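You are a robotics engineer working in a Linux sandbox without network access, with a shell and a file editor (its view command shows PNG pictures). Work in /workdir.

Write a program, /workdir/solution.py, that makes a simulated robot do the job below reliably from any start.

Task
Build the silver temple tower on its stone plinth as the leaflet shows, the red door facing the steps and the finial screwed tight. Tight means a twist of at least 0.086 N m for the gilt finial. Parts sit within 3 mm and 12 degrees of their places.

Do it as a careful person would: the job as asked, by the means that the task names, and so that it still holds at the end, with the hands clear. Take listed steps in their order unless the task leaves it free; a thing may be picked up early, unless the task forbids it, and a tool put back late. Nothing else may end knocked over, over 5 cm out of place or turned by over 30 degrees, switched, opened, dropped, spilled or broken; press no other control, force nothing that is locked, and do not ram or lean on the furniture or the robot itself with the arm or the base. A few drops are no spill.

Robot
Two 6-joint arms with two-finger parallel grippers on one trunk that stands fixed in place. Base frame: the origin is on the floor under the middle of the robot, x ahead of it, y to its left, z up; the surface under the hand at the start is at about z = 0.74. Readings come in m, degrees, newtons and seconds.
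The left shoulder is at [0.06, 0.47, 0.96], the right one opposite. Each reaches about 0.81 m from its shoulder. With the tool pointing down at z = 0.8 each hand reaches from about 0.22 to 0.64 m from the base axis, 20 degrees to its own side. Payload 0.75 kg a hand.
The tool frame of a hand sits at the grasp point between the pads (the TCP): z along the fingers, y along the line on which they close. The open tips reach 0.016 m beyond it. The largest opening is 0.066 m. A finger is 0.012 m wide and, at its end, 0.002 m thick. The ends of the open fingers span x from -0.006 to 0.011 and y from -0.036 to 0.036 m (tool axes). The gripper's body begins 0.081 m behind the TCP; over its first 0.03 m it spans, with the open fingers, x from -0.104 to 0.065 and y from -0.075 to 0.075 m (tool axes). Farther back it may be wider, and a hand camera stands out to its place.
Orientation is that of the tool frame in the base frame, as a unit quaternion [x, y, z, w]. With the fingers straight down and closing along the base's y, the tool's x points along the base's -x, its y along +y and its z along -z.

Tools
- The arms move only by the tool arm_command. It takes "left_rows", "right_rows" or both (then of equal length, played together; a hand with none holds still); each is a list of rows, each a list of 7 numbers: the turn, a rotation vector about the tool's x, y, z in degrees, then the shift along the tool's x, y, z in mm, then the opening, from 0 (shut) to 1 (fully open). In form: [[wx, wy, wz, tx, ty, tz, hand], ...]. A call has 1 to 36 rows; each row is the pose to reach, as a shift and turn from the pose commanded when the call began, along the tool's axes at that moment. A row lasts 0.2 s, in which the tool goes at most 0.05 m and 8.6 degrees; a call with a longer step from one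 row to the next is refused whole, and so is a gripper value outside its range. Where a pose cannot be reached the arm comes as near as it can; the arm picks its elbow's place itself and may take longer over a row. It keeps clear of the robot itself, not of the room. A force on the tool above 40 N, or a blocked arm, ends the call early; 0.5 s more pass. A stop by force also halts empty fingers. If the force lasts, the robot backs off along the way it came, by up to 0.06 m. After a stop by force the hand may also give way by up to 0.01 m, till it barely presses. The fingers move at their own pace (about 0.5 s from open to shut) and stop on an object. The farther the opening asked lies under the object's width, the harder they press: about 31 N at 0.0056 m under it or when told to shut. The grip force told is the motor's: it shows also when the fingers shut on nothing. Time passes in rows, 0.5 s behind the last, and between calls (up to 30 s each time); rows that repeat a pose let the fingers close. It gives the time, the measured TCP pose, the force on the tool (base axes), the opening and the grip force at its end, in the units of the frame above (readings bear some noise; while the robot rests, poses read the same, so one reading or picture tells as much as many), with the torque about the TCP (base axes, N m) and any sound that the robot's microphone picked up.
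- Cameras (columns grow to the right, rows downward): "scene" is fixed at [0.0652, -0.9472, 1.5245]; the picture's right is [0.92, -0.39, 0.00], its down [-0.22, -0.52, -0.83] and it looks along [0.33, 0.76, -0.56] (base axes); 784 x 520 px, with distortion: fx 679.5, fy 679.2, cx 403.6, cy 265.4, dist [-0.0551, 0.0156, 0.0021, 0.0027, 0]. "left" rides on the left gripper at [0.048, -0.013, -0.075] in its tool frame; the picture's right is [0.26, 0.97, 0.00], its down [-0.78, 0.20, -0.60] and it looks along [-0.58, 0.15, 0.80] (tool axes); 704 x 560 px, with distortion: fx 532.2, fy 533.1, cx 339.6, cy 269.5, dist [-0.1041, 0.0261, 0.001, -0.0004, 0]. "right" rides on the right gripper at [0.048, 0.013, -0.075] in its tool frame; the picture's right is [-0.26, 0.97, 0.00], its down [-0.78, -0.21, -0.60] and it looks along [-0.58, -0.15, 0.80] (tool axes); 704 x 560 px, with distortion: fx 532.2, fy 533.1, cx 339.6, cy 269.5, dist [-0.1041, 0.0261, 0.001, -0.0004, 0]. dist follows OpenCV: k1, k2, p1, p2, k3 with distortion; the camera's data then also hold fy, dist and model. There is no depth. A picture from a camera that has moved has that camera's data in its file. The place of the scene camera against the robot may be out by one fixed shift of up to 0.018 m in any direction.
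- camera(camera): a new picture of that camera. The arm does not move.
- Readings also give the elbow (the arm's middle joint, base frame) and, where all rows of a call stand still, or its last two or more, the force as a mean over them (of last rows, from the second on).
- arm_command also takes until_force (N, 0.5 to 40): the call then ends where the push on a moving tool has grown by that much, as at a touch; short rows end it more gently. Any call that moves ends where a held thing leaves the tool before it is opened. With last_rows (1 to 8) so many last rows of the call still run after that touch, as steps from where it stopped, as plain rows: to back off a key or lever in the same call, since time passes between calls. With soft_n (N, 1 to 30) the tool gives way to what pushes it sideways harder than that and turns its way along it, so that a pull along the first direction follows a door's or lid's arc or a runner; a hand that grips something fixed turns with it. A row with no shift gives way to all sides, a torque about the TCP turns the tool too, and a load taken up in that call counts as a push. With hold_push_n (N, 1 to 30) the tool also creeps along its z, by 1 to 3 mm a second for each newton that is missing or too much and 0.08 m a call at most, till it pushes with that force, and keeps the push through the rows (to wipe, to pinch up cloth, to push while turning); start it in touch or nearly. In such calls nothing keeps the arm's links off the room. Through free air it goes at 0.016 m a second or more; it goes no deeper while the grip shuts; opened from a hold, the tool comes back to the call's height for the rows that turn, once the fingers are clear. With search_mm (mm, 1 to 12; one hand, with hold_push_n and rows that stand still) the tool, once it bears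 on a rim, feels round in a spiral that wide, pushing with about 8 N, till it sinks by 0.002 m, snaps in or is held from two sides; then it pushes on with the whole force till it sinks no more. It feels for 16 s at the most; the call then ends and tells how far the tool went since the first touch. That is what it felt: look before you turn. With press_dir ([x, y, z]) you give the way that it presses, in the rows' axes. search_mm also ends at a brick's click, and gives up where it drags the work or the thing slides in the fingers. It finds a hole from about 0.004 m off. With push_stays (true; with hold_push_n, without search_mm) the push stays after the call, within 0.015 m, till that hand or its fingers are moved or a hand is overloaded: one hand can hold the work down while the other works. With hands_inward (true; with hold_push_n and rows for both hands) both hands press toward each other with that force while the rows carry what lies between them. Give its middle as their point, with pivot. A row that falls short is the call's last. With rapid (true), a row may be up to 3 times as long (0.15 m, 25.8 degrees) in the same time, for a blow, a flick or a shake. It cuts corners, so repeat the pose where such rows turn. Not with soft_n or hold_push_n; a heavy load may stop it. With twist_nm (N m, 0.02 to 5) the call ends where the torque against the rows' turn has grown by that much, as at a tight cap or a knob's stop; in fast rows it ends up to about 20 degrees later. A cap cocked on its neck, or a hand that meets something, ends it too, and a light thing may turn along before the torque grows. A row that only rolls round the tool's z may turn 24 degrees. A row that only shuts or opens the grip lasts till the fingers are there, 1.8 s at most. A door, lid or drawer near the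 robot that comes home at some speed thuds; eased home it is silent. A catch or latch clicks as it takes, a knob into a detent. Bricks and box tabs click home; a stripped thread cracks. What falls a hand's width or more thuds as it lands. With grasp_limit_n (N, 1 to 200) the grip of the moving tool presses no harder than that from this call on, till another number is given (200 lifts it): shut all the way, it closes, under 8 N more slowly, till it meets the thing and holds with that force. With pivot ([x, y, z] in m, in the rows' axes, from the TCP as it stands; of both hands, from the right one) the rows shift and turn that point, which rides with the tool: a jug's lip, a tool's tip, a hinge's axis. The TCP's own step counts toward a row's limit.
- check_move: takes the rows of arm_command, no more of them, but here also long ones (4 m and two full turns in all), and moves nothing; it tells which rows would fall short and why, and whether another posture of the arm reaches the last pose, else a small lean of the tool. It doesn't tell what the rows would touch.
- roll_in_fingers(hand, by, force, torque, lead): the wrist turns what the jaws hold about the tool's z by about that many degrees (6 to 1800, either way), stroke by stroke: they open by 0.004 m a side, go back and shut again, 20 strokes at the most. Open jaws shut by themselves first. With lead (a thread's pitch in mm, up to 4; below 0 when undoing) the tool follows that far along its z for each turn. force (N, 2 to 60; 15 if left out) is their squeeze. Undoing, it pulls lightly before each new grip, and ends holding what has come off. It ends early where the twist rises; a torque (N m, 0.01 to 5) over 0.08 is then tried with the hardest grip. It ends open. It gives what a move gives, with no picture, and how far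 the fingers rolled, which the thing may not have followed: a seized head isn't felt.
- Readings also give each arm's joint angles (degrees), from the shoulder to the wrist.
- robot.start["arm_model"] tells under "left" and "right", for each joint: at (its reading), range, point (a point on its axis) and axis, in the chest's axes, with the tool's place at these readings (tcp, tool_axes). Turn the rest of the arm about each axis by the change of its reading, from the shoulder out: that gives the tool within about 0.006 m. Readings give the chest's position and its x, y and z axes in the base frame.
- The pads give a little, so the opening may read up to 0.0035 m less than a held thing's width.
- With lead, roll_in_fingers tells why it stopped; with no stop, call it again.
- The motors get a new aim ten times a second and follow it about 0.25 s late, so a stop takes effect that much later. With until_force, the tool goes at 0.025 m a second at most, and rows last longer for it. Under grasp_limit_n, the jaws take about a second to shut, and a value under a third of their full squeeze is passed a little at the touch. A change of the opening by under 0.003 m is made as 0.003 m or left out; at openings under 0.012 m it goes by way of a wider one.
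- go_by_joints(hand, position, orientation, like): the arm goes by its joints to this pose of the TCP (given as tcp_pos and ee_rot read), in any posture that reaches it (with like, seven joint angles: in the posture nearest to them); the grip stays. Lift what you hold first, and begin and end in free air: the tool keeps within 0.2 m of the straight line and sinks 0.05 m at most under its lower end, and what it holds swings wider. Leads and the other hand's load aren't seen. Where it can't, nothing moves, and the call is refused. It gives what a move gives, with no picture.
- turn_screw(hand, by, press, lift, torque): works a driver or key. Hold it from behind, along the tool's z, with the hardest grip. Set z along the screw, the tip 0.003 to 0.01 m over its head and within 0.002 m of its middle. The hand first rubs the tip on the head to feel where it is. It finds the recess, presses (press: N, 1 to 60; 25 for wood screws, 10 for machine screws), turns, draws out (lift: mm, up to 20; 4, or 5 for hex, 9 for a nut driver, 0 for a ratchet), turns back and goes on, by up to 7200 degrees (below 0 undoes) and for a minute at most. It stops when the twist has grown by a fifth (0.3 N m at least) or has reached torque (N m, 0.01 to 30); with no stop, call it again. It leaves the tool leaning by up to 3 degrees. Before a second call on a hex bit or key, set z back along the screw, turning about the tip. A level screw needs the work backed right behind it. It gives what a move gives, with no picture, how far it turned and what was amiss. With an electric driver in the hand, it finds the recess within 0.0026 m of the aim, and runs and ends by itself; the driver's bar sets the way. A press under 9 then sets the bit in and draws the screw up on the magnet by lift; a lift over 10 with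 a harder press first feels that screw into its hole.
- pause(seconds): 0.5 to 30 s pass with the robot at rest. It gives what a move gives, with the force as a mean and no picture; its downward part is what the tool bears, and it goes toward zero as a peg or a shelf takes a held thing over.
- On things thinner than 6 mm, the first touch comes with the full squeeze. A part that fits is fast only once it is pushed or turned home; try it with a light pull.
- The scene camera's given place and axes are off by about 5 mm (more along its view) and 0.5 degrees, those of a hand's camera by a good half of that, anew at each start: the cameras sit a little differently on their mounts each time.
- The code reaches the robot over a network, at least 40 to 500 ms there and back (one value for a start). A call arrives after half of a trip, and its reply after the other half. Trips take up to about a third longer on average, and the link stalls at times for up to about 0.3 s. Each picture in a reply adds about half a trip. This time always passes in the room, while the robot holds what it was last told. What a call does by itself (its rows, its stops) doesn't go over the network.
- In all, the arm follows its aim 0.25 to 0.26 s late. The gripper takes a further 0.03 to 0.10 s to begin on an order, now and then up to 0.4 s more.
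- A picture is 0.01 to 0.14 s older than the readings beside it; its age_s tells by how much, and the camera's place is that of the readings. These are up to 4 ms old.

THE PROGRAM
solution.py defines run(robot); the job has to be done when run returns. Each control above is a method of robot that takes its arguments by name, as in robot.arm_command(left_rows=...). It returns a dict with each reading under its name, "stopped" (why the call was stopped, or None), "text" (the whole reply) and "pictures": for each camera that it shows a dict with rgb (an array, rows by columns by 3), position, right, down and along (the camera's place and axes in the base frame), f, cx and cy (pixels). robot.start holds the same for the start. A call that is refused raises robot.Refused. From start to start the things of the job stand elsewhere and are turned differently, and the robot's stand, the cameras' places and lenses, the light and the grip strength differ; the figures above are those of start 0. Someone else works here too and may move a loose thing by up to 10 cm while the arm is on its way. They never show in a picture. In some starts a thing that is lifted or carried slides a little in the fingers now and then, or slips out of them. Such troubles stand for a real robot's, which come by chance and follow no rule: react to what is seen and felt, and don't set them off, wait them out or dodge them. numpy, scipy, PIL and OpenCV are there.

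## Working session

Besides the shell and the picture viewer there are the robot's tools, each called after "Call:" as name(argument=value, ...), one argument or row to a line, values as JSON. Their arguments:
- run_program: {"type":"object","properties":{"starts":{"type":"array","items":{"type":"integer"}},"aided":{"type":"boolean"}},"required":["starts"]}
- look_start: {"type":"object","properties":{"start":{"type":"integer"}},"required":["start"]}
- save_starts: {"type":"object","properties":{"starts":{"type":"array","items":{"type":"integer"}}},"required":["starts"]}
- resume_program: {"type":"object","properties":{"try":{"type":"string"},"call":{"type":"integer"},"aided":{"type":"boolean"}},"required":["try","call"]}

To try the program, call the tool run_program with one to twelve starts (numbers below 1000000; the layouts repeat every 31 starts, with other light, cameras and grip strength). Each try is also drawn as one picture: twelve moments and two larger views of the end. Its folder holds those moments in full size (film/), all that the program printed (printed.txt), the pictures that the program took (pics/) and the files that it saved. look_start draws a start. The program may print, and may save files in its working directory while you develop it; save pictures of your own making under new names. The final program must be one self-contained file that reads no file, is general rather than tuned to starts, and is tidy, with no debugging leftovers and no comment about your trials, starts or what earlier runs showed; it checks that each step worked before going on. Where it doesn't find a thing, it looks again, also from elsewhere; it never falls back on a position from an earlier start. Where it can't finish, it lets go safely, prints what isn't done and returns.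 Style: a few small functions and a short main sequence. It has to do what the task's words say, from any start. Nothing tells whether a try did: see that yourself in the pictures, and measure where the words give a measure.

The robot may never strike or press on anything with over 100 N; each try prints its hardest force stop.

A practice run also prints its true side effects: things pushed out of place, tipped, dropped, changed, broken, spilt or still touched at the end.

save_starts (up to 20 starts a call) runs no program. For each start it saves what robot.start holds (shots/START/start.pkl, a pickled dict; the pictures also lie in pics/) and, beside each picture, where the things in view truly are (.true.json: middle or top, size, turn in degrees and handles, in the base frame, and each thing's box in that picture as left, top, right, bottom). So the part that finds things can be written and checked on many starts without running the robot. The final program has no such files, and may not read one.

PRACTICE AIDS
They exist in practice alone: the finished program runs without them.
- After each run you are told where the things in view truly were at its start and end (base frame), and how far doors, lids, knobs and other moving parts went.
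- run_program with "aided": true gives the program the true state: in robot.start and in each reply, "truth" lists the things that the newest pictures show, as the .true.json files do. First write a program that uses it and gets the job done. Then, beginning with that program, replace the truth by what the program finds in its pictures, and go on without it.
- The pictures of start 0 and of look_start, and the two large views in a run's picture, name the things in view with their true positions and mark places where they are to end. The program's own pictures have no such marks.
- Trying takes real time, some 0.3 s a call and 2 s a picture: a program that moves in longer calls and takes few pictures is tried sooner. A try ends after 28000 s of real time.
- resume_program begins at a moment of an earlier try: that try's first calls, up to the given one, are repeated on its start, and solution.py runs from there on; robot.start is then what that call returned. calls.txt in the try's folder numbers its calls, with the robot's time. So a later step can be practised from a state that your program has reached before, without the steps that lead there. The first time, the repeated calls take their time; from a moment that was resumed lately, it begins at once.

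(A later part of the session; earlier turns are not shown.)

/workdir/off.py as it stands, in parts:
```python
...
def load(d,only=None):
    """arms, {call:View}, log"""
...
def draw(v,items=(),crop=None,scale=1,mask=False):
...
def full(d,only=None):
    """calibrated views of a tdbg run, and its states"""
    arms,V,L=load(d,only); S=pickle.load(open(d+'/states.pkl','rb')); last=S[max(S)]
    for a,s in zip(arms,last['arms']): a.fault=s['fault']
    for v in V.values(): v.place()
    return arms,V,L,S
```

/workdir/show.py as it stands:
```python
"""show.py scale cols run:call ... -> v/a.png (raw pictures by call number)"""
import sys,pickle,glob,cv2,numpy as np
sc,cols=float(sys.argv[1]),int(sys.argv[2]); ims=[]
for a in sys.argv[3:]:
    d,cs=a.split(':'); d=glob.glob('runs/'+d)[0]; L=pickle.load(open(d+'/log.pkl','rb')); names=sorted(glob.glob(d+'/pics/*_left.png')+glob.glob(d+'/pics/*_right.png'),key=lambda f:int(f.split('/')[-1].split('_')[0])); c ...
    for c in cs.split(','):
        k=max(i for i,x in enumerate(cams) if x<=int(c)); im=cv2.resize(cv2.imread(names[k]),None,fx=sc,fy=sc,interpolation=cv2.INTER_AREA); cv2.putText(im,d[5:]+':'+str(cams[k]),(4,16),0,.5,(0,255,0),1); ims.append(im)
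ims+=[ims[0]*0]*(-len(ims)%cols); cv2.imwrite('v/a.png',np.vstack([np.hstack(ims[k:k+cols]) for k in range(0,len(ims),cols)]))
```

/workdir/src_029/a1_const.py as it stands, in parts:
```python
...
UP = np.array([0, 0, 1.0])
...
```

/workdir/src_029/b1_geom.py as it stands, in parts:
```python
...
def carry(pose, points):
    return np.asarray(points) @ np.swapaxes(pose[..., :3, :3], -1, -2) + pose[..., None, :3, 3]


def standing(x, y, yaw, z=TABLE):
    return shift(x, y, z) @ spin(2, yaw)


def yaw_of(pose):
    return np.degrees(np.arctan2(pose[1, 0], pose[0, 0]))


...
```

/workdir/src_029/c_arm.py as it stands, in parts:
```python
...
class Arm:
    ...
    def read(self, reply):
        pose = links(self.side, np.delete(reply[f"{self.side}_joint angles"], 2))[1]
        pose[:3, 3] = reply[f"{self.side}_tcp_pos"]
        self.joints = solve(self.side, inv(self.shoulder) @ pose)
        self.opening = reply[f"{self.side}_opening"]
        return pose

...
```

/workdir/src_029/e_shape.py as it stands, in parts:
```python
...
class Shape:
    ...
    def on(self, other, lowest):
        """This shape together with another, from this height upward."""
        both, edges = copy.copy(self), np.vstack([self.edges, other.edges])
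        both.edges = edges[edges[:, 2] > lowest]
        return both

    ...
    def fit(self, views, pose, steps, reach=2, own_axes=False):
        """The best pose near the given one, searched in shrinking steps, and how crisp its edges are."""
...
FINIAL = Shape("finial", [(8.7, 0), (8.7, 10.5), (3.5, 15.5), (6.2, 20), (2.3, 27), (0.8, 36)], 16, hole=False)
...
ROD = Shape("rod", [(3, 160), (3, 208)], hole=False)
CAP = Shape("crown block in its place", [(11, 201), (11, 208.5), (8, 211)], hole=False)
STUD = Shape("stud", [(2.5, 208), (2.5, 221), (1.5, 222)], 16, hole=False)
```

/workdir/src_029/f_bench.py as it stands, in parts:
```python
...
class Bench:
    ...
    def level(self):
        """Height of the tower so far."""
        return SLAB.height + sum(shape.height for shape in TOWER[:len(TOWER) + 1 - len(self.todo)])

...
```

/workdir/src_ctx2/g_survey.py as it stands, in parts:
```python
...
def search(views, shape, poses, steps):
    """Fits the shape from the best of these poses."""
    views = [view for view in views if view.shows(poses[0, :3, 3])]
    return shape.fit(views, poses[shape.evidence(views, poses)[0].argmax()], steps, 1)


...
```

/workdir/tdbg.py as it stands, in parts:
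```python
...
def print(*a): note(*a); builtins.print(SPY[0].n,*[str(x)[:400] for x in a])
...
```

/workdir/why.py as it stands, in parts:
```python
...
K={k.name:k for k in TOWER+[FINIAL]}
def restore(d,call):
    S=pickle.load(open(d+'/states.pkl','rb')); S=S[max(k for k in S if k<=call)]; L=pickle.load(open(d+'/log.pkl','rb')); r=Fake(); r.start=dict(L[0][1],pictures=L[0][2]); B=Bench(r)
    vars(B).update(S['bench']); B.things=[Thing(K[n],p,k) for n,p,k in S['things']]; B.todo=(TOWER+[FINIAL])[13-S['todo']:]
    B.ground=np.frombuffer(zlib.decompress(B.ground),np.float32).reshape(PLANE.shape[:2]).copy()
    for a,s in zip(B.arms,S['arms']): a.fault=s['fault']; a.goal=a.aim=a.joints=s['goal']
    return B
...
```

```bash
cd /workdir && python3 show.py 0.8 3 029_start214:717 029_start220:708,717,722 029_start213:1066,1077 && awk '$1>=1030 && $1<1200' runs/029_start213/notes.txt | cut -c1-200 | grep -v 'plinth \[(\|stray'
```

```text
1031 refit narrowest roof [ 1.  -0.1  0.   0.   0.   0.4] 1.09
1040 at grasp [ 0.  -0.3 -0.7 -0.2  0.1  0.1]
1043 held [-0.8 -0.9 -0.5  0.6 -0.  -0. ] 0.86
1046 held [ 0.   0.1  0.3  0.7  0.  -0. ] 1.03
1048 held [-0.1  0.  -0.1 -0.1 -0.  -0. ] 0.95
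1048 rod [0.025 0.   ] [-0.045  0.   ] [-1.  -0.4] 1.09
1052 held [ 0.  -0.   0.1  0.1  0.   0. ] 0.98
1058 sink 0.214 [ 0.6  3.5  7.7  1.7  0.8 -0.2]
1067 sink 0.214 [-0.6  1.6  6.6  1.4  0.2  0.3]
1076 sink 0.214 [-1.1  1.2  1.   0.2  0.4  0.1]
1077 held [-0.1  0.3 -1.9 -6.8  0.   0. ] 0.6
1077 Trying again, as the narrowest roof has been pushed back in the fingers.
1138 found 3 of 3 plinth [ 0.449 -0.126] -162
1138 MOVE narrowest roof right tilt 33 0 [0.447 0.027 0.748] -> [ 0.449 -0.126  0.924]
1140 refit narrowest roof [-0.4  0.   0.   0.   0.  -0.1] 1.15
1148 at grasp [-2.4  0.3  0.5 -0.  -0.5 -0. ]
1151 held [ 1.3  0.7  2.5  0.  -0.9 -0. ] 0.98
1154 held [ 0.   0.   0.  -0.  -0.1 -0. ] 1.14
1156 held [-0.   0.  -0.2  0.  -0.1 -0. ] 0.9
1156 rod [0.025 0.   ] [-0.027  0.022] [-0.7 -0.6] 1.01
1159 held [ 0.   0.   0.4  0.  -0.1 -0. ] 1.15
1164 sink 0.214 [ 3.2  1.7  6.3  0.6 -1.3  0.4]
1174 sink 0.214 [ 2.5  2.2  5.5  0.5 -1.4  0.4]
1184 sink 0.214 [ 1.2  1.4 -0.6  0.5 -0.9  0.2]
1185 held [-0.8 -0.  -0.2 -0.   8.6  0. ] 0.89
1185 Trying again, as the narrowest roof has been pushed back in the fingers.
```

View /workdir/v/a.png

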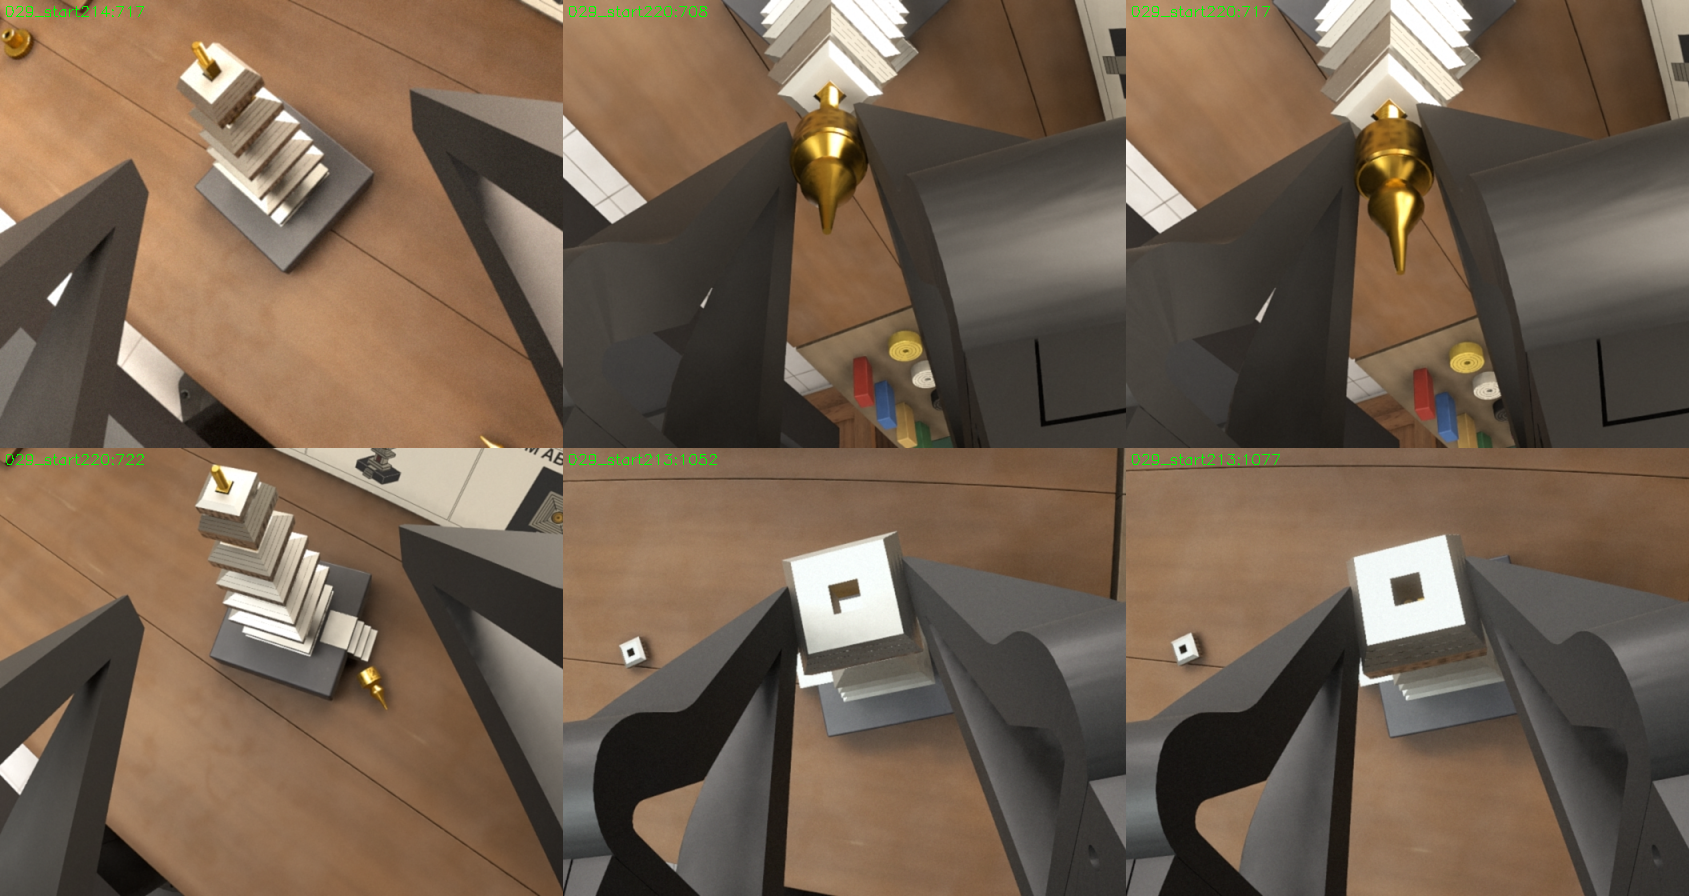

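```bash
cd /workdir && cat > al.py <<'EOF'
"""alignment just before the first dab: true part - true rod, per threading"""
import pickle,glob,sys,re,numpy as np
np.set_printoptions(precision=1,suppress=True,linewidth=200)
rows=[]
for d in sorted(sum([glob.glob('runs/%s*'%a) for a in sys.argv[1:]],[])):
    L=pickle.load(open(d+'/log.pkl','rb')); N=open(d+'/notes.txt').read().splitlines(); C={l[1]:l for l in L[1:]}
    for k,n in enumerate(N):
        if ' rod [' not in n: continue
        mv=[m for m in N[:k] if ' MOVE ' in m][-1]; name,side,tilt=re.search(r'MOVE (.*) (left|right) tilt (\S+)',mv).groups()
        nxt=N[k+1]
        if ' held ' not in nxt: continue
        c=int(nxt.split()[0]); T=C[c][3].get('truth') or []
        part=[t for t in T if t['centre'][2]>.965 and ('silver' in t['name'] or 'gilt' in t['name'])]
        sinks=[]
        for m in N[k+2:]:
            if ' sink 0.214' in m: sinks.append(m[m.index('['):])
            else: break
        after=N[k+2+len(sinks)] if k+2+len(sinks)<len(N) else ''
        fail=any('Trying' in m for m in N[k+2:k+6+len(sinks)])
        if len(sinks)>1 or fail or (sinks and float(sinks[0].strip('[]').split()[2])>1.5):
            print(d[-3:],c,name,side,tilt,len(sinks),sinks[:1],after[10:],'FAIL'*fail,[(t['centre'],t['tilt']) for t in part],[t['centre'] for t in T if .77<t['centre'][2]<.96 and 'silver' in t['name']][-1:])
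        rows.append(len(sinks))
print(np.bincount(rows))
EOF
python3 al.py 029 027 | cut -c1-260
```

```text
168 286 spacer left 33 1 ['[ 0.2 -0.8  2.1 -0.2  0.1  0.2]'] [ 0.  -0.  -0.2 -0.  -0.   0. ] 1.24  [([0.458, 0.147, 0.982], 5)] [[0.458, 0.147, 0.82]]
168 486 medium roof left 37 1 ['[ 0.9  1.   1.8  0.1 -0.1  0.2]'] [ 0. -0.  0. -0. -0.  0.] 0.92  [([0.458, 0.147, 0.981], 2)] [[0.459, 0.147, 0.848]]
169 101 terrace right 37 2 ['[ 2.   0.1  7.   1.  -0.7 -0.1]'] [ 0.  -0.1  0.  -0.1  0.   0. ] 1.59  [([0.372, 0.056, 0.982], 0)] []
169 182 shrine room left 33 3 ['[-0.2  1.4  8.1  0.8  1.1 -0.6]'] [-3.5  0.1 -1.9  0.   1.6 -0. ] 1.61 FAIL [([0.373, 0.054, 0.983], 6)] [[0.373, 0.055, 0.775]]
169 371 spacer left 37 1 ['[ 0.5 -0.9  1.8  0.2  0.   0. ]'] [ 0.   0.   0.2 -0.  -0.1  0. ] 1.24  [([0.372, 0.053, 0.978], 1)] [[0.373, 0.054, 0.82]]
169 420 wide roof right 37 7 ['[ 0.6 -2.4  9.  -0.6 -1.5 -0.3]'] [ 0.1  0.  -0.3 -0.   0.7 -0. ] 0.79  [([0.371, 0.056, 0.98], 1)] [[0.373, 0.054, 0.82]]
169 767 medium roof right 37 5 ['[ 0.7  0.4  6.3  1.  -0.4  0. ]'] [-0.  -0.7  0.  -7.   0.   0. ] 0.62 FAIL [([0.371, 0.059, 0.985], 0)] [[0.372, 0.054, 0.848]]
169 900 medium roof right 40 2 ['[ 0.5  1.1  9.   1.4 -0.3 -0.1]'] [-0.   0.   0.1  0.   0.   0. ] 0.83  [([0.373, 0.058, 0.983], 1)] [[0.372, 0.055, 0.848]]
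169 947 spacer right 37 5 ['[ 0.7  2.4  7.5  1.2 -0.5 -0.2]'] [-0.  -0.  -0.3 -0.1  0.   0. ] 1.35  [([0.371, 0.058, 0.98], 3)] [[0.373, 0.055, 0.876]]
169 1028 narrow roof right 37 1 ['[ 0.5 -1.7 -6.1  0.  -0.1  0.1]'] [-0.1 -0.9  0.4 -7.1 -0.   0. ] 0.81 FAIL [([0.372, 0.058, 0.982], 1)] [[0.372, 0.056, 0.876]]
169 1116 narrow roof right 33 5 ['[-0.2  1.5  7.3  0.1  1.1 -0.4]'] [-0.1  1.4 -1.7 -0.  -3.6  0. ] 0.53  [([0.373, 0.059, 0.981], 1)] [[0.372, 0.056, 0.876]]
169 1297 crown block left 37 2 ['[ 0.8 -3.2  7.3 -1.3 -0.7 -0.1]'] [ 0.1  0.2  0.7  1.2 -0.  -0. ] 0.99  [([0.371, 0.055, 0.979], 0)] [[0.372, 0.056, 0.932]]
170 641 finial left 0 1 ['[ 0.4  1.   3.4 -0.2 -0.6 -0.2]'] [ 0.7 -0.1  0.  -1.9 -0.   0. ] 0.68  [([0.38, 0.075, 0.991], 7)] [[0.381, 0.076, 0.945]]
173 530 spacer right 37 1 ['[ 0.8 -0.6  2.1 -0.1 -0.1  0.1]'] [ 0.1  0.  -0.  -0.  -0.  -0. ] 1.42  [([0.418, -0.099, 0.98], 1)] [[0.418, -0.097, 0.848]]
174 170 shrine room right 33 1 ['[-1.3 -1.7  4.2 -0.5  1.1 -0. ]'] [ 1.6 -0.1  0.8  0.  -6.5  0. ] 1.37 FAIL [([0.408, -0.076, 0.991], 1)] [[0.404, -0.078, 0.775]]
174 376 spacer right 37 1 ['[-0.8  0.5  3.2  0.9  0.6  0.2]'] [-0.1 -0.4  0.4 -2.6  0.  -0. ] 1.21  [([0.409, -0.078, 0.982], 0)] [[0.406, -0.078, 0.82]]
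174 476 spacer right 37 3 ['[-1.2  2.6  5.6  1.3  0.9  0.2]'] [ 0.1 -0.8  1.1 -4.4 -0.   0. ] 1.32  [([0.409, -0.077, 0.98], 0)] [[0.406, -0.077, 0.848]]
174 774 narrowest roof right 37 1 ['[ 0.6  1.   4.4  0.6 -0.7  0.1]'] [-0.1  0.2  0.3 -0.   4.5 -0. ] 0.49  [([0.41, -0.075, 0.983], 0)] [[0.407, -0.077, 0.904]]
174 986 finial right 0 0 [] g again, as the finial has shifted in the fingers. FAIL [([0.41, -0.082, 0.986], 93)] [[0.407, -0.076, 0.945]]
174 1093 finial right 0 1 ['[-1.3 -1.8  2.5 -0.9  0.5  0.3]'] [ 2.9  0.3  0.   0.  -3.   0. ] 0.28 FAIL [([0.411, -0.074, 0.995], 1)] [[0.407, -0.076, 0.945]]
174 1185 finial right 0 1 ['[-0.4 -0.8  2.6 -0.1 -0.1  0.1]'] [-1.4 -0.6  0.  -0.   0.6  0. ] 0.99  [([0.41, -0.076, 0.992], 0)] [[0.407, -0.076, 0.945]]
176 361 shrine room right 40 3 ['[-1.5  2.7  7.6  1.1  0.3  0.2]'] [-0.1 -0.6 -0.1 -1.8  0.  -0. ] 1.26  [([0.384, -0.063, 0.99], 1)] [[0.382, -0.061, 0.775]]
176 524 wide roof right 40 3 ['[-1.4  0.8  6.9  0.9  0.7 -0.1]'] [ 0.1 -0.3  0.3 -2.5 -0.   0. ] 0.86  [([0.384, -0.063, 0.983], 1)] [[0.381, -0.061, 0.82]]
176 710 narrow roof right 37 3 ['[-1.5  2.   6.4  1.2  0.8  0.1]'] [ 0.  -1.2 -0.  -3.6 -0.   0. ] 0.38  [([0.384, -0.064, 0.982], 2)] [[0.381, -0.061, 0.876]]
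176 931 crown block right 37 2 ['[-0.8  3.4  5.1  1.3  0.8 -0.3]'] [-0.1 -1.8 -1.2 -2.4 -0.  -0. ] 0.19  [([0.384, -0.063, 0.981], 2)] [[0.381, -0.061, 0.932]]
176 1006 finial right 0 1 ['[-1.3  0.8  3.7  0.8  0.9 -0. ]'] [-1.2  0.3  0.2  0.   6.3  0. ] 0.54 FAIL [([0.381, -0.063, 0.992], 1)] [[0.382, -0.061, 0.945]]
177 727 finial left 0 1 ['[ 0.9 -0.1  2.2  0.3 -0.2 -0. ]'] [-0.3 -0.1  0.  -0.   0.1  0. ] 0.95  [([0.386, 0.069, 0.994], 0)] [[0.386, 0.069, 0.945]]
178 122 shrine room left 40 1 ['[-0.7  0.8  2.2  0.3  0.2 -0.3]'] [-0.  -0.1  0.  -0.1  0.  -0. ] 1.45  [([0.382, -0.064, 0.988], 0)] [[0.383, -0.064, 0.775]]
178 302 spacer left 33 1 ['[ 0.3  0.2  1.9  0.1 -0.2  0.1]'] [ 0.  0.  0. -0. -0.  0.] 1.36  [([0.383, -0.064, 0.981], 2)] [[0.383, -0.064, 0.848]]
212 87 terrace right 37 2 ['[ 1.4 -1.2  6.7 -0.5 -1.4  0. ]'] [-1.3  0.   0.8 -0.   6.1  0. ] 1.55 FAIL [([0.399, 0.089, 0.981], 0)] []
212 368 spacer left 37 1 ['[-0.7 -1.2  1.8 -0.2 -0.3 -0.2]'] [-0.   0.   0.1 -0.1  0.  -0. ] 1.22  [([0.4, 0.09, 0.981], 1)] [[0.401, 0.089, 0.82]]
213 115 terrace right 37 1 ['[-0.6  0.5  1.8  0.3  0.   0. ]'] [-0.  -0.1 -0.1 -0.4 -0.   0. ] 1.5  [([0.454, -0.127, 0.981], 0)] []
213 766 medium roof right 37 1 ['[ 0.6 -1.7  1.9 -0.2  0.1  0.2]'] [-0.  -0.   0.  -0.1 -0.   0. ] 0.77  [([0.455, -0.128, 0.984], 1)] [[0.453, -0.127, 0.848]]
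213 830 spacer right 40 2 ['[ 2.9 -0.5  6.4  1.  -1.4 -0.2]'] [-1.   0.   0.3 -0.   5.4 -0. ] 1.48  [([0.454, -0.13, 0.979], 1)] [[0.453, -0.127, 0.876]]
213 1052 narrowest roof right 40 3 ['[ 0.6  3.5  7.7  1.7  0.8 -0.2]'] [-0.1  0.3 -1.9 -6.8  0.   0. ] 0.6 FAIL [([0.456, -0.131, 0.983], 1)] [[0.454, -0.129, 0.904]]
213 1159 narrowest roof right 33 3 ['[ 3.2  1.7  6.3  0.6 -1.3  0.4]'] [-0.8 -0.  -0.2 -0.   8.6  0. ] 0.89 FAIL [([0.455, -0.131, 0.984], 1)] [[0.454, -0.129, 0.904]]
213 1266 narrowest roof right 37 1 ['[ 2.4  1.7  4.9  0.4 -1.   0.3]'] [-1.3 -0.1  1.8 -0.   9.6 -0. ] 0.84 FAIL [([0.456, -0.132, 0.982], 1)] [[0.453, -0.129, 0.904]]
213 1356 narrowest roof right 37 3 ['[ 1.8  2.1  6.6  0.8 -1.4  0.2]'] [-0.9  0.   0.5 -0.   6.9  0. ] 0.97 FAIL [([0.456, -0.132, 0.982], 1)] [[0.454, -0.129, 0.904]]
213 1450 narrowest roof right 37 3 ['[ 3.2  1.1  6.1  0.4 -1.4  0.1]'] [-0.9 -0.1  1.1  0.   7.3 -0. ] 0.97 FAIL [([0.455, -0.13, 0.983], 1)] [[0.454, -0.128, 0.904]]
213 1550 narrowest roof right 40 3 ['[ 1.5  1.4  6.3  0.4 -1.2  0.1]'] [ 0.1 -0.  -0.7 -0.   3.1 -0. ] 0.85  [([0.456, -0.131, 0.983], 1)] [[0.454, -0.128, 0.904]]
213 1607 crown block right 40 3 ['[ 2.9  1.   6.6  1.  -1.4 -0.3]'] [-0.5  0.   0.8 -0.   3.4 -0. ] 1.13  [([0.455, -0.131, 0.979], 0)] [[0.453, -0.129, 0.932]]
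214 503 medium roof right 37 1 ['[-0.1 -1.6  2.3 -0.2 -0.1 -0.3]'] [-0.  -0.   0.1  0.   0.1 -0. ] 0.62  [([0.38, 0.072, 0.98], 1)] [[0.381, 0.072, 0.848]]
214 584 narrow roof right 37 1 ['[-0.2 -1.   3.  -0.3 -0.2  0.1]'] [ 0.1 -0.   0.   0.  -0.2  0. ] 0.83  [([0.379, 0.072, 0.982], 1)] [[0.382, 0.072, 0.876]]
215 533 spacer right 37 1 ['[-0.1  0.6  2.3  0.2 -0.2  0.2]'] [-0.  -0.1  0.  -0.4 -0.   0. ] 1.31  [([0.401, 0.077, 0.985], 4)] [[0.4, 0.079, 0.904]]
216 114 terrace right 37 3 ['[ 2.4  0.7  5.7 -0.1 -1.4  0. ]'] [-0.3  0.   0.3 -0.   1.4 -0. ] 1.65  [([0.405, 0.079, 0.98], 0)] []
216 181 shrine room right 37 3 ['[ 3.  -1.8  7.8 -0.6 -1.4 -0.3]'] [-1.1  0.   0.5 -0.   4.9  0. ] 1.46  [([0.404, 0.082, 0.987], 3)] [[0.404, 0.079, 0.775]]
216 453 wide roof right 37 3 ['[ 1.1 -2.   5.3 -1.2  0.1 -0.2]'] [-0.1  0.7  0.5  5.8 -0.  -0. ] 0.76  [([0.407, 0.08, 0.982], 1)] [[0.404, 0.08, 0.82]]
216 632 narrow roof right 40 3 ['[ 2.8 -0.4  5.9 -0.4 -1.5  0.1]'] [-1.   0.  -0.3  0.   9.6  0. ] 0.88 FAIL [([0.406, 0.083, 0.984], 1)] [[0.404, 0.081, 0.876]]
216 738 narrow roof right 40 3 ['[ 1.9  0.1  6.4 -0.1 -1.2 -0.1]'] [-0.2  0.1 -0.2  0.   1.4 -0. ] 0.92  [([0.407, 0.082, 0.983], 1)] [[0.404, 0.081, 0.876]]
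216 870 crown block right 37 3 ['[ 1.5  0.7  7.3 -0.4 -1.1 -0.2]'] [ 1.4  0.1 -3.2 -0.  -0.9  0. ] 0.57  [([0.407, 0.082, 0.981], 1)] [[0.405, 0.081, 0.932]]
216 963 finial left 0 1 ['[ 1.2 -0.3  3.3 -0.2  0.2  0.1]'] [-0.  -0.   0.  -0.   0.3  0. ] 0.83  [([0.406, 0.079, 0.99], 1)] [[0.404, 0.081, 0.945]]
219 338 wide roof right 37 1 ['[-0.1  0.3  1.7  0.   0.1 -0.1]'] [ 0.1 -0.   0.1  0.  -1.1  0. ] 0.91  [([0.348, 0.049, 0.982], 1)] [[0.35, 0.049, 0.82]]
219 617 crown block right 37 1 ['[-1.  -0.2  1.6 -0.2  0.3 -0.1]'] [-0.   0.1  0.2 -0.   0.1  0. ] 1.01  [([0.347, 0.047, 0.979], 2)] [[0.349, 0.048, 0.932]]
220 498 narrow roof right 37 1 ['[-1.3  0.2  1.9 -0.2  0.5  0.1]'] [ 0.  0.  0. -0. -0. -0.] 1.08  [([0.446, -0.128, 0.981], 1)] [[0.448, -0.127, 0.876]]
220 586 narrowest roof right 37 1 ['[-0.8  0.4  1.8 -0.2  0.2  0. ]'] [-0.3  0.  -1.4 -0.   3.6  0. ] 1.11  [([0.444, -0.129, 0.981], 2)] [[0.446, -0.128, 0.904]]
220 708 finial right 0 1 ['[ 0.1 -0.6  4.8  0.1 -0.7 -0.1]'] [-0.5  0.3  0.2  5.2 -0.   0. ] 0.32 FAIL [([0.444, -0.131, 0.991], 1)] [[0.446, -0.128, 0.945]]
220 1091 finial right 0 1 ['[ 0.9  1.5  3.1  0.6 -1.   0.1]'] [-0.8 -1.2  0.  -1.9 -0.  -0. ] 0.65  [([0.445, -0.13, 0.995], 1)] [[0.446, -0.128, 0.945]]
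221 197 widest roof left 40 1 ['[-0.  -0.2  2.2 -0.2 -0.3  0.1]'] [ 0. -0. -0.  0.  0. -0.] 0.91  [([0.41, -0.104, 0.981], 1)] [[0.411, -0.103, 0.797]]
222 240 shrine room left 37 3 ['[-0.4  3.3  8.9  1.7  0.7  0. ]'] [ 0.   1.4  0.2  0.6 -0.   0. ] 1.24  [([0.367, 0.067, 0.989], 7)] [[0.366, 0.068, 0.775]]
222 459 wide roof right 37 2 ['[ 1.  -0.4  8.5 -0.5 -1.2 -0.2]'] [-0.   0.   0.1 -0.   0.1  0. ] 0.92  [([0.365, 0.068, 0.976], 2)] [[0.367, 0.068, 0.82]]
[  1 281   7  18   0   3   0   1]
```

```bash
cd /workdir && cat > al2.py <<'EOF'
"""al2.py run name call_of_rod_note : per view estimates against truth"""
from why import *
import re
def case(d,c):
    N=open(d+'/notes.txt').read().splitlines(); k=[i for i,n in enumerate(N) if ' rod [' in n and int(n.split()[0])<=c][-1]
    calls=[int(n.split()[0]) for n in N[k-3:k]+N[k+1:k+2]]
    mv=[m for m in N[:k] if ' MOVE ' in m][-1]; name=re.search(r'MOVE (.*) (left|right)',mv)[1]; sh=K[name]
    arms,V,L,S=full(d,only=calls); B=restore(d,calls[0]); return B,sh,[V[c] for c in calls]
if __name__=='__main__':
  ims=[]
  for a in sys.argv[1:]:
    d,c=a.split(':'); d=glob.glob('runs/'+d)[0]; B,sh,vs=case(d,int(c)); print(a,sh.name,vs[0].arm.fault.round(3))
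    end=STUD.on(CAP,.205) if sh is FINIAL else STUD.on(ROD,B.level())
    both,q=end.fit(vs[1:3],B.plinth,[.001,.001,0,0,0,0],5); free,q2=end.fit(vs[1:3],both,[.0005,.0005,.002,0,0,0],4)
    for v in vs[1:]:
        T=v.truth; part=[t for t in T if t['centre'][2]>.965 and ('silver' in t['name'] or 'gilt' in t['name'])][0]
        tw=np.mean([t['centre'] for t in T if .77<t['centre'][2]<.96 and ('silver' in t['name'] or 'gilt' in t['name'])] or [[0,0,0]],0)
        yaw=yaw_of(B.plinth); g=standing(*part['centre'][:2],yaw,part['centre'][2]-sh.height/2)
        tool=v.arm.tool(v.joints); g[:2,3]+= (both[:2,3]-tw[:2]) if tw.any() else 0
        p,qp=sh.fit([v],g,[.0015,.0015,.002,0,0,2],3); mid=carry(p,[UP*sh.height/2])[0]
        one,q1=end.fit([v],both,[.0005,.0005,0,0,0,0],4)
        print('  part est-true',((mid-part['centre'])*1e3).round(1),round(qp,2),'rod(one view)-both',((one-both)[:2,3]*1e3).round(1),round(q1,2),'eye',((v.eye-both[:3,3])*1e3).round(0),v.joints.round(0))
        ims.append(draw(v,[(end,both),(sh,p)],(both[:3,3]+UP*.225,480),1.6))
    print('  rod est-true',((both[:3,3]-tw)[:2]*1e3).round(1),'free z',((free-both)[:3,3]*1e3).round(1),round(q,2),round(q2,2))
  cv2.imwrite('v/a.png',np.vstack([np.hstack(ims[k:k+3]) for k in range(0,len(ims),3)]))
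EOF
python3 al2.py 029_start213:1052 029_start216:632 029_start213:1266
```

```text
029_start213:1052 narrowest roof [-0.544 -0.19  -0.087  3.256  1.157 -0.587  0.    -0.001 -0.001  0.188  0.163 -0.003  0.001 -0.006 -0.143 -0.134 -0.051]
  part est-true [-5.2  2.   2.4] 1.11 rod(one view)-both [-0.2  0.1] 0.95 eye [ 10. -20. 347.] [  47.   14.   94.  -31.   40. -134.]
  part est-true [-5.6  1.8  0.9] 1.05 rod(one view)-both [0.1 0. ] 1.2 eye [-58. -18. 350.] [  55.    6.  104.  -37.   42. -123.]
  part est-true [-4.9  2.3  1.1] 1.07 rod(one view)-both [-1.6  0.3] -0.47 eye [-13. -18. 347.] [  50.   11.   97.  -33.   40. -131.]
  rod est-true [-5.6  3. ] free z [-0.  -0.   0.2] 1.11 1.12
029_start216:632 narrow roof [-0.59  -0.328  0.232  0.315  3.886  0.207  0.    -0.001 -0.    -0.128  0.292 -0.     0.003  0.003 -0.065 -0.226 -0.163]
  part est-true [-7.1 -2.5 -0.4] 0.42 rod(one view)-both [-0.1 -0.4] 1.11 eye [ -3.  10. 341.] [ 55.  46.  37.  24.  64. 137.]
  part est-true [-7.8 -3.3  1.9] 0.78 rod(one view)-both [-0.6  0.6] 1.12 eye [ 64. -65. 342.] [ 44.  41.  48.  31.  63. 124.]
  part est-true [-8.  -3.4  2. ] 0.96 rod(one view)-both [ 1.4 -2.1] -0.59 eye [ 14. -22. 340.] [ 51.  40.  50.  29.  58. 129.]
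  rod est-true [-8.6 -2.1] free z [-0.   0.   1.1] 1.11 1.12
029_start213:1266 narrowest roof [-0.544 -0.19  -0.087  3.256  1.157 -0.587  0.    -0.001 -0.001  0.188  0.163 -0.003  0.001 -0.006 -0.143 -0.134 -0.051]
  part est-true [-5.1  2.6  0.6] 1.25 rod(one view)-both [-0.1  0.1] 1.1 eye [ 18. -15. 350.] [  46.   16.   89.  -26.   45. -140.]
  part est-true [-5.2  2.6  0.6] 1.02 rod(one view)-both [ 0.2 -0. ] 1.25 eye [-51. -15. 350.] [  54.    7.  101.  -32.   45. -129.]
  part est-true [-5.3  2.8  0.6] 1.14 rod(one view)-both [-0.6  2. ] -0.18 eye [ -8. -16. 346.] [  49.   12.   95.  -29.   44. -135.]
  rod est-true [-5.   3.1] free z [-0.  -0.   0.6] 1.21 1.22
```

View /workdir/v/a.png

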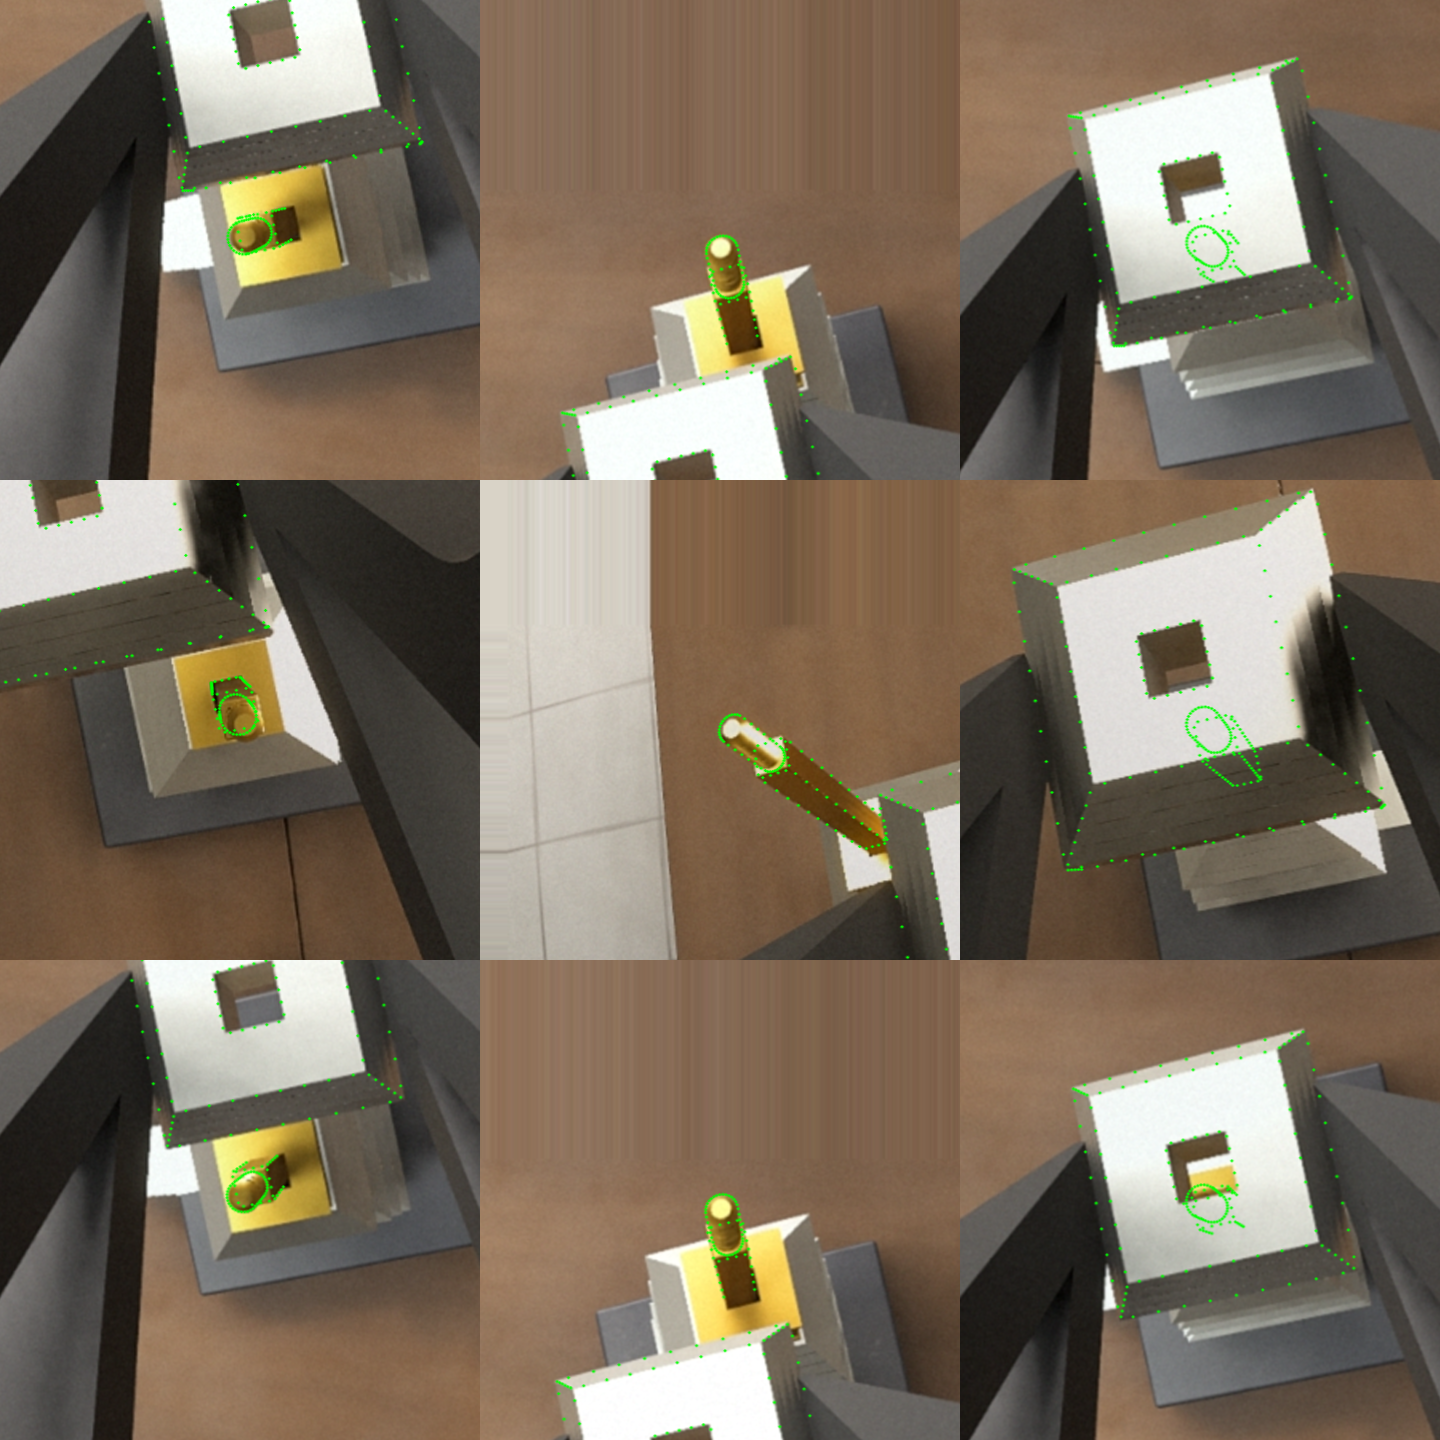

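```bash
cd /workdir && cat > al3.py <<'EOF'
"""al3.py run:call n : foot of the held part against the rod, call by call"""
from al2 import *
for a in sys.argv[2:]:
    d,c=a.split(':'); d=glob.glob('runs/'+d)[0]; B,sh,vs=case(d,int(c)); arm=vs[0].arm; L=pickle.load(open(d+'/log.pkl','rb'))
    end=STUD.on(CAP,.205) if sh is FINIAL else STUD.on(ROD,B.level())
    both,q=end.fit(vs[1:3],B.plinth,[.001,.001,0,0,0,0],5); v=vs[3]; T=v.truth
    part=[t for t in T if t['centre'][2]>.965 and ('silver' in t['name'] or 'gilt' in t['name'])][0]
    g=standing(*both[:2,3],yaw_of(both),part['centre'][2]-sh.height/2); p,qp=sh.fit([v],g,[.0015,.0015,.002,0,0,2*(not sh.round)],3); held=inv(arm.tool(v.joints))@p
    print(a,sh.name,arm.side); last=None
    for l in L[1:]:
        if int(c)-4<=l[1]<int(c)+int(sys.argv[1]) and l[0]=='arm_command':
            arm.read(l[3]); rows=np.array(l[2][arm.side+'_rows']); f=arm.tool()@held
            print(l[1],len(rows),'cmd',(arm.tool()[:3,:3]@rows[-1,3:6]).round(1),'foot',((f-both)[:3,3]*1e3).round(1),'dq',(arm.joints-(arm.joints if last is None else last)).round(2)); last=arm.joints
EOF
python3 al3.py 26 029_start213:1052 029_start216:632; python3 al3.py 10 029_start220:708
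```

```text
029_start213:1052 narrowest roof right
1049 6 cmd [ 47.    1.  -20.4] foot [ -1.3  -0.7 232.1] dq [0. 0. 0. 0. 0. 0.]
1050 4 cmd [ 0.6 -2.1 20.2] foot [  1.3  -0.7 234.2] dq [-0.24 -0.04 -0.11 -0.21 -0.46 -0.5 ]
1051 4 cmd [-1.8  1.   0.5] foot [  0.6  -0.1 235. ] dq [ 0.14 -0.11  0.04 -0.11  0.01  0.26]
1053 4 cmd [ -4.2  -0.2 -34.6] foot [  0.6  -1.2 225.4] dq [ 0.01  0.63  0.95 -1.07 -0.95  1.49]
1054 4 cmd [2.3 3.5 6. ] foot [ -0.3   0.4 224.9] dq [ 0.03  0.1  -0.16  0.62 -0.04 -0.52]
1055 4 cmd [ 0.2 -3.3 19.9] foot [  1.   -0.4 226.2] dq [ 0.05 -0.03 -0.01 -0.87  0.09  0.31]
1056 4 cmd [-0.6  0.3 -0.4] foot [  0.1   0.3 226.3] dq [ 0.01 -0.05 -0.03  0.48 -0.01  0.04]
1057 7 cmd [ -1.6  -2.7 -37.8] foot [  2.9   0.2 222.5] dq [-0.22  0.13  1.09 -1.63 -2.05  1.8 ]
1058 4 cmd [-2.4  2.8 -4.9] foot [  3.5   0.5 221.8] dq [-0.   -0.06  0.49 -0.82 -0.83  1.03]
1059 5 cmd [ 3.3 -0.7 43.1] foot [ -1.9  -1.7 224.5] dq [ 0.26 -0.41 -0.78  2.21  2.56 -2.64]
1060 4 cmd [  3.6  -1.8 -20.7] foot [  1.   -3.1 223.4] dq [-0.37  0.34 -0.34  0.18  0.11 -0.15]
1061 4 cmd [-2.2  2.6  0.2] foot [  0.8  -1.7 223.3] dq [ 0.03  0.21 -0.41  0.54  0.26 -0.68]
1062 4 cmd [0.8 0.6 1.5] foot [  1.1  -0.8 225. ] dq [ 0.11  0.07 -0.41 -0.04  0.39  0.1 ]
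1063 4 cmd [ 2.9 -1.1  0.6] foot [  2.9   0.  226.2] dq [-0.09 -0.02  0.03 -0.38 -0.59  0.41]
1064 4 cmd [-2.9  1.2 -0.8] foot [  1.8   0.8 225.9] dq [ 0.19 -0.    0.06 -0.13  0.05  0.03]
1065 4 cmd [ 1.7 -2.5 -0.4] foot [  2.    0.1 225.4] dq [-0.24  0.01 -0.08  0.78  0.03 -0.62]
1066 7 cmd [ -4.8   0.1 -18.6] foot [  3.1   1.1 221.3] dq [ 0.16  0.04  1.44 -2.5  -2.23  2.55]
1067 4 cmd [ 0.6 -1.  -5.4] foot [  3.2   1.  220.7] dq [ 0.02 -0.    0.24 -0.42 -0.31  0.14]
1068 5 cmd [ 4.3 -0.8 44.4] foot [  1.8  -0.7 224. ] dq [-0.16 -0.03 -1.39  2.58  2.41 -2.4 ]
1069 4 cmd [-8.5 -2.2 -7. ] foot [ -2.6  -1.9 224.1] dq [ 0.47 -0.59  0.83 -0.67  0.2   0.83]
1070 4 cmd [3.2 3.7 7.3] foot [ -3.2  -1.2 225.9] dq [ 0.1  -0.14 -0.14  0.16  0.17 -0.07]
1071 4 cmd [  1.7   1.8 -18.6] foot [ -1.5   0.5 226.5] dq [-0.09  0.22 -0.34  0.11 -0.28 -0.21]
1072 4 cmd [-5.8 -4.7 -9.1] foot [ -3.1  -1.9 223.6] dq [-0.01 -0.    0.34  0.07  0.36 -0.07]
1073 4 cmd [4.2 5.4 9.1] foot [ -2.3   0.7 225.2] dq [ 0.15  0.15 -0.37 -0.18 -0.14  0.33]
1074 4 cmd [-2.3 -5.9 12.9] foot [ -2.1   0.9 226.1] dq [-0.09 -0.08 -0.08  0.33 -0.05 -0.23]
1075 4 cmd [ 0.1 -0.6  0.1] foot [ -1.5  -1.  225.9] dq [ 0.02 -0.06  0.22 -0.82  0.12  0.4 ]
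1076 7 cmd [ -1.9   1.8 -32.6] foot [ -1.3   1.4 215.1] dq [-0.14  0.8   1.08 -0.47 -2.24  1.2 ]
029_start216:632 narrow roof right
628 8 cmd [ 71.6 -75.3  19.6] foot [ 48.9 -44.6 237.9] dq [0. 0. 0. 0. 0. 0.]
630 7 cmd [-53.2  44.4  -2.7] foot [ -0.5  -0.7 233.1] dq [ 7.08 -0.93  2.72 -2.54 -5.56  5.57]
631 4 cmd [3.3 0.9 5.7] foot [  0.2   0.1 235.9] dq [-0.04 -0.03 -0.35  0.11  0.03  0.26]
633 5 cmd [ -2.8  -3.1 -42.2] foot [ -0.6  -0.  222.8] dq [-0.05  0.13  2.33  1.05 -1.92 -1.99]
634 4 cmd [ 0.9 -0.2  2.6] foot [  0.5  -1.3 222.5] dq [-0.01  0.08 -0.3  -0.67  0.34  0.75]
635 4 cmd [-0.5  0.9 29.3] foot [ -0.8  -0.6 224.4] dq [-0.   -0.09 -0.06  0.42  0.16 -0.03]
636 4 cmd [-1.2  2.5  1.2] foot [ -0.3   0.5 228.1] dq [ 0.04 -0.06 -0.48 -0.07  0.1   0.13]
637 4 cmd [-1.1 -1.7 -5. ] foot [ -0.3   0.5 225.2] dq [-0.03 -0.1   0.84  0.4  -0.79 -0.48]
638 8 cmd [ -1.4  -1.2 -38.9] foot [ -0.2   2.2 221.2] dq [ 0.01 -0.06  1.19  0.87 -1.55 -1.05]
639 4 cmd [ 0.4 -0.7 -5.5] foot [  0.2   2.9 219.5] dq [-0.08 -0.02  0.57  0.67 -0.7  -0.92]
640 5 cmd [ 0.8  1.1 47.2] foot [ -1.2  -0.8 223.7] dq [ 0.17  0.08 -1.79 -2.15  2.67  2.49]
641 4 cmd [  3.1  -1.7 -27.6] foot [ -0.2  -1.  224.3] dq [-0.16  0.06 -0.14  0.31  0.1  -0.42]
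642 4 cmd [-0. -0. -0.] foot [ -0.   -1.  224.2] dq [-0.02  0.04 -0.05  0.01  0.02 -0.01]
643 4 cmd [ 0.3 -0.1 -1. ] foot [  1.1  -0.7 221.8] dq [-0.11  0.47 -0.4   0.14  0.19  0.11]
644 4 cmd [-2.1  1.7  0.8] foot [  1.1   0.1 222.4] dq [ 0.14  0.13 -0.43 -0.43  0.14  0.28]
645 4 cmd [ 2.4 -1.4 30.7] foot [  1.4   0.4 226.6] dq [-0.08 -0.2  -0.25  0.27  0.14 -0.05]
646 4 cmd [ 0.  -0.9 -4.8] foot [  1.9   0.2 225.5] dq [-0.02  0.03  0.15 -0.03 -0.18  0.05]
647 7 cmd [ -1.5  -1.4 -41. ] foot [  2.5   2.4 221.3] dq [-0.16  0.15  1.01  1.49 -1.42 -1.71]
648 4 cmd [-2.1  0.9 -6. ] foot [  2.3   4.9 220.7] dq [ 0.22 -0.27  0.88  0.31 -1.48 -0.18]
649 5 cmd [ 2.9 -0.3 50.7] foot [  1.6  -0.3 228.7] dq [-0.07 -0.12 -2.08 -1.88  3.25  1.95]
650 4 cmd [-6.   0.6 -4. ] foot [ -1.1  -0.2 224.1] dq [ 0.22 -0.5   1.8   0.31 -1.34 -0.9 ]
651 4 cmd [-0.3  0.7  4.1] foot [ -2.   -0.8 227.3] dq [ 0.04 -0.16 -0.39 -0.24  0.62  0.57]
652 4 cmd [ -1.2  -1.3 -33.3] foot [ -2.1   0.5 223.6] dq [ 0.17  0.24  0.25 -0.12 -0.59  0.43]
653 4 cmd [ 2.7 -1.2 33.3] foot [ -0.9  -1.  227. ] dq [-0.23 -0.2  -0.26  0.07  0.49 -0.72]
654 4 cmd [ -3.9  -0.4 -32.1] foot [ -2.    0.3 224.8] dq [ 0.2   0.17  0.08 -0.1  -0.28  0.72]
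655 8 cmd [  0.8  -1.4 -10.9] foot [ -1.   -1.1 210.8] dq [-0.18  0.28  2.13  0.79 -1.86 -1.6 ]
029_start220:708 finial right
704 6 cmd [ 50.2 -12.9 -13.9] foot [ 19.3 -15.7 237.7] dq [0. 0. 0. 0. 0. 0.]
706 5 cmd [-25.4  13.8  10.8] foot [ -1.7  -0.2 233.2] dq [ 2.6  -1.96  4.24  0.5  -2.38  2.41]
707 4 cmd [  5.5  -1.2 -16.8] foot [ -0.2  -0.3 233.9] dq [-0.03  0.09 -0.3  -0.2   0.01  0.16]
709 4 cmd [ -2.9  -0.1 -14.3] foot [ -0.7  -0.9 223.2] dq [ 0.16 -0.06  2.14 -0.4  -1.88 -0.04]
710 4 cmd [ 3.2 -0.4  5.4] foot [ -0.8  -1.1 225.2] dq [-0.02  0.24 -0.8   0.    0.85 -0.01]
711 4 cmd [1.2 1.3 0.5] foot [  0.9   0.3 225.1] dq [ 0.   -0.03  0.09 -0.   -0.66 -0.01]
712 4 cmd [-0.5 -0.4  0.7] foot [  1.    0.3 225.1] dq [-0.01  0.02 -0.03  0.    0.01 -0.01]
713 4 cmd [-0.2 -0.1  0.6] foot [  1.    0.3 225. ] dq [-0.01  0.11 -0.19  0.    0.18  0.  ]
714 4 cmd [-0.4 -0.4 -0. ] foot [  0.4  -0.4 226. ] dq [-0.01 -0.03 -0.13 -0.    0.37 -0.02]
715 8 cmd [ -1.3  -2.7 -19.1] foot [  0.4  -1.2 221.8] dq [-0.08 -0.65  1.93  0.   -1.77 -0.07]
716 4 cmd [-1.7  1.8 -5.3] foot [  0.3  -0.8 218.6] dq [ 0.09 -0.14  0.85 -0.1  -0.91  0.08]
```

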